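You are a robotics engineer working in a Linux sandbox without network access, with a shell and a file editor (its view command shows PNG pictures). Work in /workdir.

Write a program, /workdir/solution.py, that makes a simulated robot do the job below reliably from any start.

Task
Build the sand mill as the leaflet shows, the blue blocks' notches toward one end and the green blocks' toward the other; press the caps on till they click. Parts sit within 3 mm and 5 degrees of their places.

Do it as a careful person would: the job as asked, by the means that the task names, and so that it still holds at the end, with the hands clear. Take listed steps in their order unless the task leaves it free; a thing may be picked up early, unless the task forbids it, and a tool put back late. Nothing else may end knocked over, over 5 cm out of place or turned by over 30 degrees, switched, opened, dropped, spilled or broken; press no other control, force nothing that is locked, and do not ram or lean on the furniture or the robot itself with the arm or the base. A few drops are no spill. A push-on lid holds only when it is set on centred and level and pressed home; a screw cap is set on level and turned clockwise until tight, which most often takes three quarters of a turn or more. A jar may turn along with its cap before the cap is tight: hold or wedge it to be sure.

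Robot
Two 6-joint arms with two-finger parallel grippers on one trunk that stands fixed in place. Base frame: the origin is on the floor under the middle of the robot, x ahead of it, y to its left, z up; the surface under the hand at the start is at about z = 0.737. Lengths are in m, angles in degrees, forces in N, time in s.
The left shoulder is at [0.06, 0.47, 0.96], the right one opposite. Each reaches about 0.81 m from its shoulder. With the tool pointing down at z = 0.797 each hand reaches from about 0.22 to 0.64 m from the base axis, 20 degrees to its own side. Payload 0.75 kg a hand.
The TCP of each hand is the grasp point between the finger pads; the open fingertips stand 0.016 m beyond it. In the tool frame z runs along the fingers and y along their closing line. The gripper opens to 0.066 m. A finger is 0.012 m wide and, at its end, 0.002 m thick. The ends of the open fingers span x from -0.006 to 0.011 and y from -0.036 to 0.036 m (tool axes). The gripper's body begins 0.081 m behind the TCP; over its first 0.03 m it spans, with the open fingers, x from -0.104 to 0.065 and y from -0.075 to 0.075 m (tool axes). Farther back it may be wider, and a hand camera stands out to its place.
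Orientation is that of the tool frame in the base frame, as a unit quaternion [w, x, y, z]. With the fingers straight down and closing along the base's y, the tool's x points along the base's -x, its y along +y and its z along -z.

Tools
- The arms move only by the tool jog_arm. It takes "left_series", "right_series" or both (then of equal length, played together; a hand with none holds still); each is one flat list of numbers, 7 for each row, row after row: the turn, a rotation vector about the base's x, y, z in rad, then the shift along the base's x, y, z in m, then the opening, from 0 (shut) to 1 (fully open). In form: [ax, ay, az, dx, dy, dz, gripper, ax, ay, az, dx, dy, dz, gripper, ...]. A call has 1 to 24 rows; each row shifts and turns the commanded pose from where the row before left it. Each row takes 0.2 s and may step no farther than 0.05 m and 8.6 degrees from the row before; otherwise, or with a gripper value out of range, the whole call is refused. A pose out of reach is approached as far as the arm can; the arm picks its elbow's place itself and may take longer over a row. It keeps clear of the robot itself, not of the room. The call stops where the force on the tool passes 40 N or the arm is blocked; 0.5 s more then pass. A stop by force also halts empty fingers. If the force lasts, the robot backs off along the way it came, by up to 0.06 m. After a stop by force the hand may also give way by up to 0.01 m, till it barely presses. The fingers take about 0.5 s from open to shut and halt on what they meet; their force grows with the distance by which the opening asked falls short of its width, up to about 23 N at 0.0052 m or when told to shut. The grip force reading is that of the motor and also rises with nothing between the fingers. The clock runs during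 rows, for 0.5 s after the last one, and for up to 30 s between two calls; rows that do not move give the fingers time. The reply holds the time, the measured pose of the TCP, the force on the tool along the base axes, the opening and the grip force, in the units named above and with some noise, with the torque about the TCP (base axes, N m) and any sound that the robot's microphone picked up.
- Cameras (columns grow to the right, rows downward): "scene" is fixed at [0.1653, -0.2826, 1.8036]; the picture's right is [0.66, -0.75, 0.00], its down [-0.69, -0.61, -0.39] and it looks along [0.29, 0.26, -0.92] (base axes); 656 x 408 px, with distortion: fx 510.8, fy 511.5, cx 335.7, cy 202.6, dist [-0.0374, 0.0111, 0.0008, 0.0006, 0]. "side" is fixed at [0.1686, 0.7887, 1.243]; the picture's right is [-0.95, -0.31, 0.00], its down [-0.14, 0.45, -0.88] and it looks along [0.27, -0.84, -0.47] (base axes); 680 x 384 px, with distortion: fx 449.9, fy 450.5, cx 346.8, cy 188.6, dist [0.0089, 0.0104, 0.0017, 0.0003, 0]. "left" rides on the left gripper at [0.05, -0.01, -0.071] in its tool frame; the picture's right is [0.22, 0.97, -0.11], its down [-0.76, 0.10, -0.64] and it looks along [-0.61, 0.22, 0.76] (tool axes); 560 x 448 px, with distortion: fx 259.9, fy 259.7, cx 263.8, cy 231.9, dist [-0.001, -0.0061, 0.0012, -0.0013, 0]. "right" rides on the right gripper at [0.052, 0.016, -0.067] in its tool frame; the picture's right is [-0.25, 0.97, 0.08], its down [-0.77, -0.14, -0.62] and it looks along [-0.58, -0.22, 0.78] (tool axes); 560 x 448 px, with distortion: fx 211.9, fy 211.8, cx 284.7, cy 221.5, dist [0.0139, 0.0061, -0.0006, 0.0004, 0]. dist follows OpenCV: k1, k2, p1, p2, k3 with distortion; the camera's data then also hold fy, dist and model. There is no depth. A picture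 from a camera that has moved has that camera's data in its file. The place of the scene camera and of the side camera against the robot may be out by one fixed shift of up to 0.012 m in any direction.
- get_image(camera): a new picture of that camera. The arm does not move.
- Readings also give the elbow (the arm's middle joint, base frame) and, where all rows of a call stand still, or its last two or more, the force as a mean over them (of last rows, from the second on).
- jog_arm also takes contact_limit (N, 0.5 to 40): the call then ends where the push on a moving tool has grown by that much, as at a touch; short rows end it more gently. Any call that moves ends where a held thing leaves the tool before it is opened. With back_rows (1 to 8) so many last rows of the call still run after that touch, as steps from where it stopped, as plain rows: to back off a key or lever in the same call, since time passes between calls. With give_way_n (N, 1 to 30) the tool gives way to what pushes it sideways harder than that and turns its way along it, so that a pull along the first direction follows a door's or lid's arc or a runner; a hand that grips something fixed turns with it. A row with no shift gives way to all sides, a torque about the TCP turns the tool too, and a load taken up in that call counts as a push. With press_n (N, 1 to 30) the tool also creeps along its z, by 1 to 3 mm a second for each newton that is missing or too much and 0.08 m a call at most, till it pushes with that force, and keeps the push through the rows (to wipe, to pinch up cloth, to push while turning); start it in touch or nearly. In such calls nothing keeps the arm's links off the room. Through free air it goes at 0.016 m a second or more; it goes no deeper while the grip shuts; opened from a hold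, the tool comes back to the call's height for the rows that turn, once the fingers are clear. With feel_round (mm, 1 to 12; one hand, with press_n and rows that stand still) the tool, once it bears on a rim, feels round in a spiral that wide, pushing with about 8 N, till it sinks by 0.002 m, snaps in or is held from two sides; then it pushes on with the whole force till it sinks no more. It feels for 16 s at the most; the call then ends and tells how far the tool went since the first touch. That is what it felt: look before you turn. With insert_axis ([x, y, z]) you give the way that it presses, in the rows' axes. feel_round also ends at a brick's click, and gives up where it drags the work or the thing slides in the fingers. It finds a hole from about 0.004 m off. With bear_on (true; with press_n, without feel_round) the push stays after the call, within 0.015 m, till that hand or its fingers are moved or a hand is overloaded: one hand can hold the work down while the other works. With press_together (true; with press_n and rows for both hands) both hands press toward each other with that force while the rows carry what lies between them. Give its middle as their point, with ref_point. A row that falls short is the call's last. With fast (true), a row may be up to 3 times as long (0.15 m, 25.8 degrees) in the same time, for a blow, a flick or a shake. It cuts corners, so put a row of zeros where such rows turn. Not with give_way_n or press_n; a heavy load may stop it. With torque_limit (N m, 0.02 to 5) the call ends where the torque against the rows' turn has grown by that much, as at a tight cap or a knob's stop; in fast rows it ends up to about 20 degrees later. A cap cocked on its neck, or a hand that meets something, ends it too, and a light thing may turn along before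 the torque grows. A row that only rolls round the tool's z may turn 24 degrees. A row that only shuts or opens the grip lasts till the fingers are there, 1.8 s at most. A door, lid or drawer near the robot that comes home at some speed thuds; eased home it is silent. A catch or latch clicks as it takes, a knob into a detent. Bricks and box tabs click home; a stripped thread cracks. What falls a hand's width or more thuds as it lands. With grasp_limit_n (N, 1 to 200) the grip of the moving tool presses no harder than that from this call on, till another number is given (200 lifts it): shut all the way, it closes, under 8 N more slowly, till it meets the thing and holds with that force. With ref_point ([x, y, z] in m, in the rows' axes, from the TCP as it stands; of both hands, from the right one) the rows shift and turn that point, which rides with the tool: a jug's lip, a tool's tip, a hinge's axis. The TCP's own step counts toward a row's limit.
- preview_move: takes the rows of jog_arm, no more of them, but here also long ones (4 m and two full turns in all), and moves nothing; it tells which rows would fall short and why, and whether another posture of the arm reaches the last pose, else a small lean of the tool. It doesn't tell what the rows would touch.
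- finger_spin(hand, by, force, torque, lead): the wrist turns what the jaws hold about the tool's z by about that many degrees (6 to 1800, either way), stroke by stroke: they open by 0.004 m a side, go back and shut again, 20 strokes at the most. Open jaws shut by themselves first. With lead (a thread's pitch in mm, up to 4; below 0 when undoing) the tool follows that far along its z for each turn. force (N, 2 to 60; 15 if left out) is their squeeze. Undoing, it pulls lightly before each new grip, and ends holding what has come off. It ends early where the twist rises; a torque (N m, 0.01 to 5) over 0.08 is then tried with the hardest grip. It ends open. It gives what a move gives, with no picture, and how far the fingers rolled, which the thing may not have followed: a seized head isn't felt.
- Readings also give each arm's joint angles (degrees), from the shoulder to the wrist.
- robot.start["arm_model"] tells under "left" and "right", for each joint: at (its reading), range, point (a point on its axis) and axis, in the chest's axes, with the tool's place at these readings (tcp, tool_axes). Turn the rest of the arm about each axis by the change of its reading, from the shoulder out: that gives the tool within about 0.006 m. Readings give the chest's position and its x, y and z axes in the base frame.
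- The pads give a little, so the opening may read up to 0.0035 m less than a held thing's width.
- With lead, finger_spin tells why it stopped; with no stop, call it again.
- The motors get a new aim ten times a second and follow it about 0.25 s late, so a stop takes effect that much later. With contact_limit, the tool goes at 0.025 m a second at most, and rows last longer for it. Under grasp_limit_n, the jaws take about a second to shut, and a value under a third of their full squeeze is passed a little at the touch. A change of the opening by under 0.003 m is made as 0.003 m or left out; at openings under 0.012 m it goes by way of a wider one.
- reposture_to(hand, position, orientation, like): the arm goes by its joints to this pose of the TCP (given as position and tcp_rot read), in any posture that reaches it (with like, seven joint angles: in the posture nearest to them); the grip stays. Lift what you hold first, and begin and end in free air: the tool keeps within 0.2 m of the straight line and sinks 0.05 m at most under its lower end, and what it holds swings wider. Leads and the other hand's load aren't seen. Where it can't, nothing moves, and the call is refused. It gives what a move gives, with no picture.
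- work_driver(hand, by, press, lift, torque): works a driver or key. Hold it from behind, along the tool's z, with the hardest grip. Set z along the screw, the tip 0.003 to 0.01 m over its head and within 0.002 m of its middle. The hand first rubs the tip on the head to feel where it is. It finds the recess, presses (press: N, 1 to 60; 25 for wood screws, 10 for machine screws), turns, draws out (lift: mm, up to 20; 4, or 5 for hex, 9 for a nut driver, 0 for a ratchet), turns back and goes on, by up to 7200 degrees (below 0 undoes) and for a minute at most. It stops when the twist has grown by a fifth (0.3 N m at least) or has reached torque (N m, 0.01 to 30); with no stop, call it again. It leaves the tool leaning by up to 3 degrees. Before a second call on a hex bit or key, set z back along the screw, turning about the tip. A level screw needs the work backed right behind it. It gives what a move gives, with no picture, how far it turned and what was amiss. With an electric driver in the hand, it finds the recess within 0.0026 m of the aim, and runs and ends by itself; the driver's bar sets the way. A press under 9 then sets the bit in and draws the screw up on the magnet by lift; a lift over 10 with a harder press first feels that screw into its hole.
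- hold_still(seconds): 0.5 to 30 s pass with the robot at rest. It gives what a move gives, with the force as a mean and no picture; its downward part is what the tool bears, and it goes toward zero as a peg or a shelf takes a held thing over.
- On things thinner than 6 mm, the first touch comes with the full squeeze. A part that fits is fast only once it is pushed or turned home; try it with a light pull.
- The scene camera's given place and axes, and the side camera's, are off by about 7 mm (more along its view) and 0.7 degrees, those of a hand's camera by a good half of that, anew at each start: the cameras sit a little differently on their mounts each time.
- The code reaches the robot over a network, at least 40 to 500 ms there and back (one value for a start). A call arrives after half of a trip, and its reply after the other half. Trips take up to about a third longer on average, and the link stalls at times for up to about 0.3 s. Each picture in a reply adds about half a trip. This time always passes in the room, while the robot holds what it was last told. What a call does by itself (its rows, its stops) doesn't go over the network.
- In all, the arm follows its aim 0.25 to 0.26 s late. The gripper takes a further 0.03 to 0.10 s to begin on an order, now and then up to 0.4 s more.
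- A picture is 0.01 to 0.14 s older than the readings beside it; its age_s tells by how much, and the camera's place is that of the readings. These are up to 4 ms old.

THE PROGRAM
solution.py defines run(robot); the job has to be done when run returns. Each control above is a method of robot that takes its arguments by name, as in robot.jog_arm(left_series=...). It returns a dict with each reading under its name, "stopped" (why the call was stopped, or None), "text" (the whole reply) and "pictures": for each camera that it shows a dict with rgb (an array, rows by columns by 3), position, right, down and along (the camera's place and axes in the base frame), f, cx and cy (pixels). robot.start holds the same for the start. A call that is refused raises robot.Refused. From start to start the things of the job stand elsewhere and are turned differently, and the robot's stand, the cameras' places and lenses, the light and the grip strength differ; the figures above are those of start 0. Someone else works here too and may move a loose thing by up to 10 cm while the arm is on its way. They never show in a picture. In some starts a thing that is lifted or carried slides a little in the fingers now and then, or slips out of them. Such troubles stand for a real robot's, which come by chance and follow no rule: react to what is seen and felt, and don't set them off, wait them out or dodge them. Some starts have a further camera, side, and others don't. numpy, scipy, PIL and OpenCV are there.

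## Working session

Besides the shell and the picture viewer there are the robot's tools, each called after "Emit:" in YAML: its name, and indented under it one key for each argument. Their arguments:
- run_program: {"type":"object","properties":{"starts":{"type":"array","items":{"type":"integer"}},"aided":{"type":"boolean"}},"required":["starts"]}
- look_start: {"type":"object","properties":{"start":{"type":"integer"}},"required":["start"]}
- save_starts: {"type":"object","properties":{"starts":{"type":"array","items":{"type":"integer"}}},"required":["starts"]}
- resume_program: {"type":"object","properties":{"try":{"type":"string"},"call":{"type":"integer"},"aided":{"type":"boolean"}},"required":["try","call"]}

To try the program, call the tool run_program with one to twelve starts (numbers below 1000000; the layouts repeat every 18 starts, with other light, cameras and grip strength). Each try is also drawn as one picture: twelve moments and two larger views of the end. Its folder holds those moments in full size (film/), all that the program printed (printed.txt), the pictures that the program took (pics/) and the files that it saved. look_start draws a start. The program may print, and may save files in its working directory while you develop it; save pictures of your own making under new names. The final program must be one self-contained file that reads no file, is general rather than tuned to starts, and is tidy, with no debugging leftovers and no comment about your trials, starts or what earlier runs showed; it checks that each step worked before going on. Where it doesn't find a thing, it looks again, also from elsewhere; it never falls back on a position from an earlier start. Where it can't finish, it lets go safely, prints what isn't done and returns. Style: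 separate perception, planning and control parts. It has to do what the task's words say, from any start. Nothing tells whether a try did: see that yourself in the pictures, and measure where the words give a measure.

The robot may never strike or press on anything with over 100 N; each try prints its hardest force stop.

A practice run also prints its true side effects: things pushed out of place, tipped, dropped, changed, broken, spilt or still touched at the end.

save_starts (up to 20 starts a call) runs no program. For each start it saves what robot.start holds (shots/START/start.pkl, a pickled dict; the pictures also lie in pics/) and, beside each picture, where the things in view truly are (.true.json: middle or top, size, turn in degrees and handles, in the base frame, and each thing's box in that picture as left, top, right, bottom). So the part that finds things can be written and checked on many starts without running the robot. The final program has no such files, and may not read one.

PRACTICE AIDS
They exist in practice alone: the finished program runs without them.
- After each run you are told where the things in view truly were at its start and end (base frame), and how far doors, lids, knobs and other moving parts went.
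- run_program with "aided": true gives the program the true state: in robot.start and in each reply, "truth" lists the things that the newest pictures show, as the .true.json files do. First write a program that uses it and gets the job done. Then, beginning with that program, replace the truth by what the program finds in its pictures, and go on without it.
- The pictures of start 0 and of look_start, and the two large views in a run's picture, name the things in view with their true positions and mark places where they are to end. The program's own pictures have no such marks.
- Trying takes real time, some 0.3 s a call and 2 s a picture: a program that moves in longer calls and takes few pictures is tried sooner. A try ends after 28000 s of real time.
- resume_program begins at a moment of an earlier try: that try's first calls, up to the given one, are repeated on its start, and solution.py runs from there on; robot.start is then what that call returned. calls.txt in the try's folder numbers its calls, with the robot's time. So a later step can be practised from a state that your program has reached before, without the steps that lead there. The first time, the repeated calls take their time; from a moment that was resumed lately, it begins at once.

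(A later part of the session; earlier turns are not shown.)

```bash
cd /workdir && wc -l src/* dev/*.py && cat src/10_geometry.py src/20_shapes.py
```

```text
   218 src/10_geometry.py
    97 src/20_shapes.py
   133 src/22_kinds.py
    52 src/25_colours.py
   261 src/30_views.py
   114 src/40_kinematics.py
   311 src/45_world.py
   338 src/50_planning.py
   103 src/60_control.py
    38 dev/armerr.py
    44 dev/armerr2.py
    36 dev/boot.py
     7 dev/build.py
    18 dev/cam.py
    27 dev/col2.py
    23 dev/col3.py
    28 dev/colours.py
    31 dev/common.py
    15 dev/ed.py
    41 dev/exp_fric.py
    42 dev/exp_fric2.py
    22 dev/exp_survey.py
    42 dev/fit_fingers.py
    21 dev/fit_hand.py
    42 dev/fit_parts.py
    24 dev/fit_parts2.py
    37 dev/fit_parts3.py
    19 dev/fp0.py
    16 dev/fric.py
    31 dev/hooks.py
    49 dev/kin0.py
    22 dev/lib0.py
    11 dev/load.py
     9 dev/mkworld.py
    12 dev/mont.py
    51 dev/pshapes.py
    13 dev/svy.py
    31 dev/t_plan.py
    31 dev/t_survey.py
    13 dev/tw.py
  2473 total
import copy
import functools
import itertools

import cv2
import numpy as np
from scipy import ndimage
from scipy.spatial import ConvexHull
from scipy.spatial.transform import Rotation

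MM = 0.001
DEG = np.pi / 180
UP = np.array([0.0, 0.0, 1.0])
HANDS = ("left", "right")


# =====================================================================================
# Geometry: poses are 4 x 4 matrices; a twist is a turn and a shift in the base's axes
# =====================================================================================

def pose(rotation=None, position=(0.0, 0.0, 0.0)):
    rotation = np.eye(3) if rotation is None else np.asarray(rotation)
    position = np.asarray(position, float)
    result = np.zeros(np.broadcast_shapes(rotation.shape[:-2], position.shape[:-1]) + (4, 4))
    result[..., :3, :3], result[..., :3, 3], result[..., 3, 3] = rotation, position, 1.0
    return result


def turn(axis, angle):
    """Rotation matrices about the x (0), y (1) or z (2) axis."""
    angle = np.asarray(angle, float)
    i, j = (axis + 1) % 3, (axis + 2) % 3
    result = np.zeros(angle.shape + (3, 3))
    result[..., axis, axis] = 1.0
    result[..., i, i] = result[..., j, j] = np.cos(angle)
    result[..., j, i] = np.sin(angle)
    result[..., i, j] = -np.sin(angle)
    return result


def inverse(frame):
    back = np.swapaxes(frame[..., :3, :3], -1, -2)
    return pose(back, -np.einsum("...ij,...j->...i", back, frame[..., :3, 3]))


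def carry(frame, points):
    """Points given in a frame (or a stack of frames), in the frame's parent."""
    return points @ np.swapaxes(frame[..., :3, :3], -1, -2) + frame[..., None, :3, 3]


def shifted(frame, offset):
    return pose(frame[..., :3, :3], frame[..., :3, 3] + offset)


def twisted(frame, twist):
    return pose(Rotation.from_rotvec(twist[..., :3]).as_matrix() @ frame[..., :3, :3],
                frame[..., :3, 3] + twist[..., 3:])


def twist_between(start, end):
    relative = end[..., :3, :3] @ np.swapaxes(start[..., :3, :3], -1, -2)
    return np.concatenate([Rotation.from_matrix(relative).as_rotvec(),
                           end[..., :3, 3] - start[..., :3, 3]], axis=-1)


def norm(vectors):
    return np.linalg.norm(vectors, axis=-1)


def unit(vectors):
    return vectors / np.maximum(norm(vectors)[..., None], 1e-12)


def heading(frame):
    return np.arctan2(frame[..., 1, 0], frame[..., 0, 0])


def wrap(angle, period=2 * np.pi):
    return (angle + period / 2) % period - period / 2


class Solid:
    """A convex piece of one paint, given by its corners in mm."""

    def __init__(self, corners, paint):
        points = np.asarray(corners, float) * MM
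        hull = ConvexHull(points)
        self.paint = paint
        self.corners = points[hull.vertices]
        self.planes = hull.equations[np.unique(hull.equations.round(6), axis=0, return_index=True)[1]]
        self.low, self.high = points.min(0), points.max(0)
        self.centre = (self.low + self.high) / 2
        self.radius = norm(points - self.centre).max()
        facet, side = np.nonzero(hull.neighbors > np.arange(len(hull.simplices))[:, None])
        normals = hull.equations[np.stack([facet, hull.neighbors[facet, side]], 1), :3]
        ends = np.stack([hull.simplices[facet, (side + k) % 3] for k in (1, 2)], 1)
        bent = np.sum(normals[:, 0] * normals[:, 1], 1) < 0.99999
        self.edges, self.edge_normals = points[ends[bent]], normals[bent]

    def hit(self, origin, rays):
        """Where unit rays enter the solid: their indices, distances and the faces' normals."""
        to_centre = self.centre - origin
        near = np.nonzero(to_centre @ to_centre - (rays @ to_centre) ** 2 < self.radius ** 2)[0]
        slope = rays[near] @ self.planes[:, :3].T
        slope[slope == 0] = 1e-12
        crossing = -(self.planes[:, :3] @ origin + self.planes[:, 3]) / slope
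        entries = np.where(slope < 0, crossing, -np.inf)
        entry = entries.max(1)
        met = (entry > 0) & (entry < np.where(slope > 0, crossing, np.inf).min(1))
        return near[met], entry[met], self.planes[entries[met].argmax(1), :3]


def box(xs, ys, zs, paint):
    return Solid(list(itertools.product(xs, ys, zs)), paint)


def prism(outline, ys, paint):
    return Solid([(x, y, z) for x, z in outline for y in ys], paint)


def lathe(profile, paint, at=(0, 0, 0), axis=2, sides=24):
    """A turned piece from (radius, height) pairs."""
    angles = np.arange(sides) * 2 * np.pi / sides
    points = np.array([(r * np.cos(a), r * np.sin(a), h) for r, h in profile for a in angles])
    return Solid(np.roll(points, axis - 2, axis=1) + at, paint)


class Shape:
    """Solids that make up one rigid thing."""

    CELL = 2 * MM
    RANGE = 50 * MM

    def __init__(self, solids, spacing=7 * MM):
        self.solids, self.spacing = solids, spacing
        self.corners = np.vstack([solid.corners for solid in solids])
        self.low, self.high = self.corners.min(0), self.corners.max(0)
        self.centre = (self.low + self.high) / 2
        self.outline = np.array(list(itertools.product(*zip(self.low, self.high))))

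    def field(self):
        """A grid of the distances to the surface, negative inside, good up to RANGE."""
        ticks = [np.arange(low - self.RANGE, high + self.RANGE + self.CELL, self.CELL, dtype=np.float32)
                 for low, high in zip(self.low, self.high)]
        x, y, z = axes = np.meshgrid(*ticks, indexing="ij", sparse=True)
        field = np.full([len(tick) for tick in ticks], self.RANGE, np.float32)
        for solid in self.solids:
            beyond = np.sqrt(sum(np.maximum(np.maximum(low - axis, axis - high), 0) ** 2
                                 for axis, low, high in zip(axes, solid.low.tolist(), solid.high.tolist())))
            faces = functools.reduce(np.maximum, (a * x + b * y + (c * z + d) for a, b, c, d in solid.planes.tolist()))
            field = np.minimum(field, np.where(faces > 0, np.maximum(faces, beyond), faces))
        return field

    def distance(self, points):
        cells = ((points - (self.low - self.RANGE)) / self.CELL + 0.5).astype(int)
        return self.field.take(np.ravel_multi_index(np.moveaxis(cells, -1, 0), self.field.shape, mode="clip"))

    def skin(self):
        """Points spread over the surface, corners and edges first."""
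        edges = np.vstack([solid.edges for solid in self.solids])
        faces = np.argwhere(abs(self.field) <= self.CELL / 2) * self.CELL + self.low - self.RANGE
        points = np.vstack([self.corners, np.linspace(edges[:, 0], edges[:, 1], 30).reshape(-1, 3), faces])
        points = points[self.distance(points) > -self.CELL]
        return points[np.unique(np.floor(points / self.spacing), axis=0, return_index=True)[1]]


class Numbers:
    """Numbers that a fit may change."""

    def __init__(self, *values):
        self.values = np.array(values, float)
        self.freedom = len(values)

    def nudge(self, step):
        self.values = self.values + step


class Posed:
    """Something with a pose that a fit may change."""

    freedom = 6

    def __init__(self, frame):
        self.frame = frame

    def nudge(self, step):
        self.frame = twisted(self.frame, step)


class Body(Posed):
    """A shape at a pose, in a size that it may share with others."""

    def __init__(self, shape, frame, size=Numbers(1.0)):
        super().__init__(frame)
        self.shape, self.size = shape, size

    @property
    def scale(self):
        return self.size.values[0]

    @property
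    def middle(self):
        return self.place(self.shape.centre[None])[..., 0, :]

    def place(self, points):
        return carry(self.frame, points * self.scale)

    def distance(self, points):
        return self.scale * self.shape.distance((points - self.frame[:3, 3]) @ (self.frame[:3, :3] / self.scale))

    def rough_distance(self, points):
        local = (points - self.frame[:3, 3]) @ self.frame[:3, :3]
        return norm(local - local.clip(self.shape.low * self.scale, self.shape.high * self.scale))

    def at(self, frame):
        return Body(self.shape, frame, self.size)


# =====================================================================================
# Models: the parts of the kit at their nominal size, and the robot's hand (mm)
# =====================================================================================

BLUE, GREEN, PURPLE, RED, YELLOW, ORANGE, WHITE, WOOD, BROWN, BLACK, HOLE, TABLE, OTHER = range(13)
SIGNS = (-1, 1)
POST_X, POST_Y, POST_TOP = 46, 36, 191.5
PLATE_TOP, BLUE_HEIGHT, GREEN_HEIGHT, BRIDGE_HEIGHT = 10, 52, 78, 36
NOTCH_X, NOTCH_DEPTH, AXLE_RADIUS, SPIGOT = 16, 12, 4, 10
REST_SLOTS = (-45.3, 50.8)
POSTS = [(a * POST_X, b * POST_Y) for a in SIGNS for b in SIGNS]


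def hole(x, y, height):
    return lathe([(5.6, -0.02), (5.6, height + 0.02)], HOLE, (x, y, 0))


def base_shape():
    post = [(5, PLATE_TOP), (5, POST_TOP - 2.5), (3.6, POST_TOP)]
    return Shape([box((-100, 100), (-65, 65), (0, PLATE_TOP), WOOD)]
                 + [lathe(post, WOOD, (x, y, 0), sides=16) for x, y in POSTS], 10 * MM)


def block_shape(height, paint):
    solids = [box((NOTCH_X - 4.6, NOTCH_X + 4.6), (-10, 10), (0, height - NOTCH_DEPTH), paint)]
    for sign in SIGNS:
        end, wall, mouth = sign * 62.5, NOTCH_X + sign * 4.6, NOTCH_X + sign * 7.6
        solids.append(prism([(end, 0), (end, height), (mouth, height), (wall, height - 3), (wall, 0)], (-10, 10), paint))
        solids.append(hole(sign * POST_X, 0, height))
    return Shape(solids)


def wheel_shape(radius, paint):
    solids = [lathe([(radius - 2, -14), (radius - 2, 14)], OTHER, axis=1)]
    for sign in SIGNS:
        solids += [lathe([(radius, sign * 14), (radius, sign * 18)], paint, axis=1, sides=48),
                   lathe([(9.2, sign * 18), (5.2, sign * 25)], WOOD, axis=1, sides=16),
                   lathe([(AXLE_RADIUS, sign * 25), (AXLE_RADIUS, sign * 48)], WOOD, axis=1, sides=16)]
    return Shape(solids)


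def bridge_shape():
    solids = [hole(x, y, BRIDGE_HEIGHT) for x, y in POSTS]
    for sign in SIGNS:
        solids += [box((-62.5, 62.5), (sign * 26, sign * 46), (0, BRIDGE_HEIGHT), WHITE),
                   box((sign * 16, sign * 28), (-26, 26), (BRIDGE_HEIGHT - 10, BRIDGE_HEIGHT), WHITE)]
    return Shape(solids)


def hopper_shape():
    solids = [box((-14, 14), (-24, 24), (0, SPIGOT), ORANGE)]
    rims = [(x - 4 * inner, 27.5 - 3 * inner, z) for x, z in ((21, SPIGOT), (48, 56.3)) for inner in (0, 1)]
    for sign in SIGNS:
        solids += [Solid([(either * x, sign * y, z) for x, y, z in rims for either in SIGNS], ORANGE),
                   Solid([(sign * x, either * y, z) for x, y, z in rims for either in SIGNS], ORANGE)]
    return Shape(solids)


def cap_shape():
    return Shape([lathe([(9, 0), (9, 12.5), (7, 16.3), (3.5, 18.2)], PURPLE)], 5 * MM)


def rest_shape():
    solids = [box((-90, 90), (-46, 46), (0, 8), BROWN)]
    for x, sign in itertools.product(REST_SLOTS, SIGNS):
        ys = (sign * 30, sign * 42)
        solids += [box((x - 16, x - 4.6), ys, (8, 58), BROWN), box((x - 4.6, x + 4.6), ys, (8, 48), BROWN),
                   box((x + 4.6, x + 16), ys, (8, 58), BROWN)]
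    return Shape(solids)


def finger_shape(sign):
    """In the tool's frame, when shut."""
    def piece(outline, outer, paint):
        return Solid([(x, sign * y, z) for x, z in outline for y in (0.1 * (15 - z), outer(z))], paint)

    return Shape([
        piece([(7.8, 16.05), (-1.9, 16.05), (18.3, -36), (-20.8, -36)], lambda z: 2.47 + 0.433 * (15 - z), BLACK),
        piece([(18, -36), (26, -46), (26, -54), (17, -81), (-22, -81), (-28, -52), (-21, -36)],
              lambda z: 24.6 if z > -40 else 28, OTHER)], 5 * MM)


WORK_SPACE = Shape([box((-135, 135), (-80, 80), (0, 20), OTHER)])
FINGERS = [finger_shape(sign) for sign in SIGNS]
PALM = Shape([
    Solid([(a * x, b * y, z) for x, y, z in ((19, 75, -81), (22, 75, -103), (24, 25, -81), (31, 25, -103))
           for a in SIGNS for b in SIGNS], OTHER),
    prism([(-93, -96), (-105, -116), (-66, -138), (-54, -116)], (-23, 23), OTHER),
    box((-66, -20), (-16, 16), (-132, -113), OTHER),
    box((-32, 32), (-32, 32), (-220, -103), OTHER)], 9 * MM)
CAMERA = Shape([box((-10, 10), (-10, 10), (-17, 2), OTHER)])
FOREARM = Shape([box((-28, 28), (-34, 34), (-30, 320), OTHER)], 25 * MM)
UPPER_ARM = Shape([prism([(-30, 0), (30, 0), (-30, 320), (80, 320)], (-36, 36), OTHER)], 40 * MM)
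FULL_OPENING = 66 * MM
PINCH = np.array([3, 0, 10]) * MM
```

```bash
cd /workdir && cat src/22_kinds.py src/40_kinematics.py
```

```text
# =====================================================================================
# Models: how each kind of part may stand, be held and be seated
# =====================================================================================

class Grasp:
    """The fingers pinch a spot (mm) across the y of given axes, the tool pitched from their z toward their x."""

    def __init__(self, spot, width, pitch, flipped, axes=np.eye(3), cost=0.0, exact=True):
        self.spot, self.width = np.array(spot) * MM, width * MM
        self.rotation = axes @ turn(1, (180 - pitch) * DEG) @ turn(2, np.pi * flipped)
        self.cost = cost + (pitch / 70) ** 2
        self.exact = exact    # firm and square enough to fit the part with

    def tool(self, scale):
        return pose(self.rotation, self.spot * scale - self.rotation @ PINCH)

    def opening(self, scale):
        return min(self.width * scale + 14 * MM, FULL_OPENING)


def fan(spot, width, pitches, **details):
    return [Grasp(spot, width, pitch, flipped, **details) for pitch in pitches for flipped in (0, 1)]


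def block_grasps(height):
    grasps = []
    for depth, shallow in ((16, 0.0), (8, 0.8)):
        grasps += fan((0, 0, height - depth), 20, (-45, -30, -15, 0, 15, 30, 45), cost=shallow)
        for sign, x in itertools.product(SIGNS, (32, 48)):
            pitches = sign * np.array([0, 15, 30, 40, 48, 56, 65])
            grasps += fan((-sign * x, 0, height - depth), 20, pitches, cost=shallow + (x / 45) ** 2)
    for sign, skew in itertools.product(SIGNS, (-30, -15, 15, 30)):
        grasps += fan((-sign * 48, 0, height - 14), 20 + abs(skew) / 4, (sign * 55, sign * 70),
                      axes=turn(2, skew * DEG), cost=3 + abs(skew) / 6, exact=False)
    return grasps


def bridge_grasps():
    grasps = fan((0, POST_Y, 22), 20, (-20, -10, 0, 10, 20))
    for sign in SIGNS:
        grasps += fan((-sign * 42, POST_Y, 22), 20, sign * np.array([0, 15, 30, 45, 60]), cost=1.0)
    return grasps + fan((22, 0, 29), 12, (-30, -15, 0, 15, 30), axes=turn(2, np.pi / 2), cost=0.5)


def hopper_grasps():
    return (fan((0, 0, 42), 55, range(-45, 46, 15))
            + fan((0, 26, 42), 3, range(-45, 46, 15), cost=1.0))


def spins(axis, count):
    return pose(turn(axis, np.arange(count) * 2 * np.pi / count))


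class Kind:
    """A kind of part. Symmetries map it onto itself; stances are the ways it rests over the table's origin."""

    def __init__(self, name, shape, paint, count, symmetries, grasps, height=0, tumbles=()):
        self.name, self.shape, self.paint, self.count = name, shape, paint, count
        self.symmetries, self.grasps = symmetries, grasps
        self.stances = [pose(None, height * MM * UP)]
        for axis, angle in tumbles:
            rotation = turn(axis, angle * DEG)
            self.stances.append(pose(rotation, -(shape.corners @ rotation[2]).min() * UP))

    def yaws(self, stance, step):
        """The different turns that the part can have in a stance, by steps of so many degrees."""
        upward = self.stances[stance][2, :3]
        repeats = np.sum(upward @ self.symmetries[:, :3, :3] @ upward > 0.9999)
        return np.arange(0, 360 / repeats, step) * DEG

    def coat(self):
        """Some points just under the surface where that has the part's own colour."""
        coloured = Shape([solid for solid in self.shape.solids if solid.paint == self.paint])
        points = np.argwhere(abs(coloured.field + 2 * MM) <= 1.01 * MM) * coloured.CELL + coloured.low - coloured.RANGE
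        return np.random.default_rng(0).permutation(points)[:200]


WHEEL_SPINS = (spins(1, 72)[:, None] @ spins(2, 2)).reshape(-1, 4, 4)
BLOCK_TUMBLES = ((0, 90), (0, -90), (0, 180), (1, 90), (1, -90))
BASE = Kind("base", base_shape(), WOOD, 1, spins(2, 2), [
    grasp for x, y in POSTS for bearing in range(0, 360, 20)
    for grasp in fan((x, y, 45), 10, (45, 60), axes=turn(2, bearing * DEG))])
BLUE_BLOCK = Kind("blue block", block_shape(BLUE_HEIGHT, BLUE), BLUE, 2, spins(2, 1),
                  block_grasps(BLUE_HEIGHT), tumbles=BLOCK_TUMBLES)
GREEN_BLOCK = Kind("green block", block_shape(GREEN_HEIGHT, GREEN), GREEN, 2, spins(2, 1),
                   block_grasps(GREEN_HEIGHT), tumbles=BLOCK_TUMBLES)
RED_WHEEL = Kind("red wheel", wheel_shape(40, RED), RED, 1, WHEEL_SPINS,
                 fan((0, 0, 29), 36, (-25, 0, 25)), 52, ((0, 0), (0, 40)))
YELLOW_WHEEL = Kind("yellow wheel", wheel_shape(30, YELLOW), YELLOW, 1, WHEEL_SPINS,
                    fan((0, 0, 20), 36, (-25, 0, 25)), 52, ((0, 0), (0, 41)))
BRIDGE = Kind("bridge", bridge_shape(), WHITE, 1, spins(2, 2), bridge_grasps(), tumbles=((0, 90), (1, 90), (0, 180)))
CAP = Kind("cap", cap_shape(), PURPLE, 4, spins(2, 36), fan((0, 0, 9.5), 18, (0, 15, 30, 45, 60)),
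           tumbles=((1, 90), (0, 180)))
HOPPER = Kind("hopper", hopper_shape(), ORANGE, 1, spins(2, 2), hopper_grasps(), tumbles=((0, 90), (1, 60), (0, 180)))
WHEEL_REST = Kind("wheel rest", rest_shape(), BROWN, 1, spins(2, 1), [])
WHEELS, BLOCKS = (RED_WHEEL, YELLOW_WHEEL), (BLUE_BLOCK, GREEN_BLOCK)
KINDS = (BASE, BLUE_BLOCK, GREEN_BLOCK, BRIDGE, HOPPER, WHEEL_REST, RED_WHEEL, YELLOW_WHEEL, CAP)


class Seat:
    """A part's place in the frame of the mill's base, and the height at which it first meets the mill (mm)."""

    def __init__(self, kind, position, entry, yaw=0):
        self.kind, self.position, self.yaw = kind, np.array(position) * MM, yaw * DEG
        self.travel = (entry - position[2]) * MM
        self.rise = (POST_TOP + (28 if kind in WHEELS else 18) - position[2]) * MM

    def pose(self, scale):
        return pose(turn(2, self.yaw), self.position * scale)


BLUE_TOP = PLATE_TOP + BLUE_HEIGHT
GREEN_TOP = BLUE_TOP + GREEN_HEIGHT
BRIDGE_TOP = GREEN_TOP + BRIDGE_HEIGHT
LEAFLET = (
    [Seat(BLUE_BLOCK, (0, sign * POST_Y, PLATE_TOP), POST_TOP) for sign in SIGNS]
    + [Seat(RED_WHEEL, (NOTCH_X, 0, BLUE_TOP - NOTCH_DEPTH + AXLE_RADIUS), BLUE_TOP + AXLE_RADIUS)]
    + [Seat(GREEN_BLOCK, (0, sign * POST_Y, BLUE_TOP), POST_TOP, 180) for sign in SIGNS]
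    + [Seat(YELLOW_WHEEL, (-NOTCH_X, 0, GREEN_TOP - NOTCH_DEPTH + AXLE_RADIUS), GREEN_TOP + AXLE_RADIUS),
       Seat(BRIDGE, (0, 0, GREEN_TOP), POST_TOP)]
    + [Seat(CAP, (x, y, BRIDGE_TOP), POST_TOP) for x, y in POSTS]
    + [Seat(HOPPER, (0, 0, BRIDGE_TOP - SPIGOT), BRIDGE_TOP)])


class Part(Body):
    """A part is in one of its stances on the table, at its seat in the mill, or held."""

    def __init__(self, kind, frame, size, stance=0):
        super().__init__(kind.shape, frame, size)
        self.kind, self.stance, self.seat = kind, stance, None


# =====================================================================================
# Models: the arms
# =====================================================================================

JOINT_AXES = (2, 1, 1, 2, 1, 2)
JOINT_LINKS = np.array([(0, 0, 0), (0, 0, 0), (0.05955, 0, 0.3), (0, 0, 0.2), (0, 0, 0.1), (0, 0, 0.1997)])
JOINT_LOW = np.array([-170, -95, 24, -170, 12, -170]) * DEG
JOINT_HIGH = np.array([170, 67, 170, 170, 122, 170]) * DEG
LINK_MASSES = np.array([0.0, 0.8, 0.3, 0.4, 0.3, 0.6])
LINK_CENTRES = np.array([(0, 0, 0), (0.02, 0, 0.2), (0, 0, 0.1), (0, 0, 0.05), (0, 0, 0.045), (-0.01, 0, -0.1)])


def link_frames(shoulder, angles):
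    """The frame after each joint; the last is the tool's."""
    frames = [shoulder]
    for joint, (axis, link) in enumerate(zip(JOINT_AXES, JOINT_LINKS)):
        frames.append(frames[-1] @ pose(turn(axis, angles[..., joint]), link))
    return frames[1:]


def jacobian(frames, point):
    axes = np.array([frame[:3, axis] for frame, axis in zip(frames, JOINT_AXES)])
    return np.hstack([axes, np.cross(axes, point - np.array(frames)[:, :3, 3])]).T


def solve_joints(shoulder, tool):
    """Joint angles of tool poses with the elbow up and the wrist bent forward; NaN out of reach."""
    local = inverse(shoulder) @ tool
    wrist = local[..., :3, 3] - JOINT_LINKS[5, 2] * local[..., :3, 2]
    upper, fore = norm(JOINT_LINKS[2]), JOINT_LINKS[3:5, 2].sum()
    crook = np.arctan2(JOINT_LINKS[2, 0], JOINT_LINKS[2, 2])
    cosine = (norm(wrist) ** 2 - upper ** 2 - fore ** 2) / (2 * upper * fore)
    elbow = np.where(abs(cosine) < 1, np.arccos(cosine.clip(-1, 1)), np.nan)
    waist = np.arctan2(wrist[..., 1], wrist[..., 0])
    lean = (np.arctan2(norm(wrist[..., :2]), wrist[..., 2])
            - np.arctan2(fore * np.sin(elbow), upper + fore * np.cos(elbow)))
    rest = np.swapaxes(turn(2, waist) @ turn(1, lean + elbow), -1, -2) @ local[..., :3, :3]
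    return np.stack([waist, lean - crook, elbow + crook,
                     np.arctan2(rest[..., 1, 2], rest[..., 0, 2]),
                     np.arccos(rest[..., 2, 2].clip(-1, 1)),
                     np.arctan2(rest[..., 2, 1], -rest[..., 2, 0])], -1)


def weight_torques(frames):
    """What each joint bears of the arm's own weight, in N m."""
    centres = [carry(frame, centre[None])[..., 0, :] for frame, centre in zip(frames, LINK_CENTRES)]
    torques = []
    for joint, (frame, axis) in enumerate(zip(frames, JOINT_AXES)):
        moment = sum(mass * (centre - frame[..., :3, 3]) for mass, centre in zip(LINK_MASSES[joint:], centres[joint:]))
        torques.append(np.sum(np.cross(moment, -9.81 * UP) * frame[..., :3, axis], -1))
    return np.stack(torques, -1)


class Arm:
    """What is known of an arm: its readings, how far they are out, and what it holds."""

    ERROR_SPREADS = np.repeat([1 * DEG, 4 * MM, 1.2 * DEG, 2.5 * DEG, 0.3 * DEG, 1.5 * MM], 3)

    def __init__(self, name, start):
        self.name = name
        self.side = 1 if name == "left" else -1
        self.park = np.array([-10 * self.side, -20, 100, 0, 85, 0]) * DEG
        self.shoulder = pose(None, (0.06, 0.47 * self.side, 0.96))
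        self.errors = Numbers(*np.zeros(18))    # of the shoulder's pose, the joints' zeros, the tool's pose
        self.slack = np.zeros(6)                # what the last look found beyond these errors
        self.lens = View(start["pictures"][name])
        self.mount = inverse(self.read(start)) @ self.lens.frame
        self.load = self.hold = None            # the part in the fingers and its pose in the tool's frame

    def read(self, reply):
        """Take in a reply's readings; returns the tool's pose as read."""
        read = np.array(reply[self.name + "_joint angles"])[[0, 1, 3, 4, 5, 6]] * DEG
        angles = read * (-self.side, 1, 1, -self.side, 1, -self.side)
        frames = link_frames(self.shoulder, angles)
        position = np.array(reply[self.name + "_position"])
        self.angles = angles + np.linalg.pinv(jacobian(frames, position)[3:]) @ (position - frames[-1][:3, 3])
        self.opening = reply[self.name + "_grip_width"]
        return pose(Rotation.from_quat(np.roll(reply[self.name + "_tcp_rot"], -1)).as_matrix(), position)

    def frames(self, angles):
        shoulder, zeros, tool = self.errors.values.reshape(3, 6)
        frames = link_frames(twisted(self.shoulder, shoulder), angles + zeros)
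        return frames[:-1] + [twisted(frames[-1] @ twisted(pose(), tool), self.slack)]

    def tool(self, angles=None):
        return self.frames(self.angles if angles is None else angles)[-1]

    def solve(self, tools):
        """The joints' readings at which the tool truly has these poses; NaN where it can't."""
        shoulder, zeros, tool = self.errors.values.reshape(3, 6)
        flanges = twisted(tools, -self.slack) @ inverse(twisted(pose(), tool))
        angles = solve_joints(twisted(self.shoulder, shoulder), flanges) - zeros
        return np.where(np.all((angles > JOINT_LOW) & (angles < JOINT_HIGH), -1, keepdims=True), angles, np.nan)

    def hand(self, tools, opening):
        """The fingers, the palm and the camera, for a tool pose or a stack of them."""
        fingers = [Body(shape, tools @ pose(None, (0, sign * opening / 2, 0))) for shape, sign in zip(FINGERS, SIGNS)]
        return fingers + [Body(PALM, tools), Body(CAMERA, tools @ self.mount)]

    def bodies(self, angles=None, opening=None):
        frames = self.frames(self.angles if angles is None else angles)
        hand = self.hand(frames[-1], self.opening if opening is None else opening)
        return hand + [Body(FOREARM, frames[2]), Body(UPPER_ARM, frames[1])]

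    def aim_camera(self, eyes, target, rolls):
        """Tool poses that put the camera at the eyes and show the target clear above the fingers."""
        ahead = unit(target - eyes)
        across = unit(np.cross(UP, target - self.shoulder[:3, 3]))
        across = unit(np.cross(UP, ahead) + 0.1 * across)
        down = unit(np.cross(ahead, across))
        axes = np.stack([np.cross(down, ahead), down, ahead], -1) @ turn(2, rolls) @ turn(0, -23 * DEG)
        return pose(axes, eyes) @ inverse(self.mount)
```

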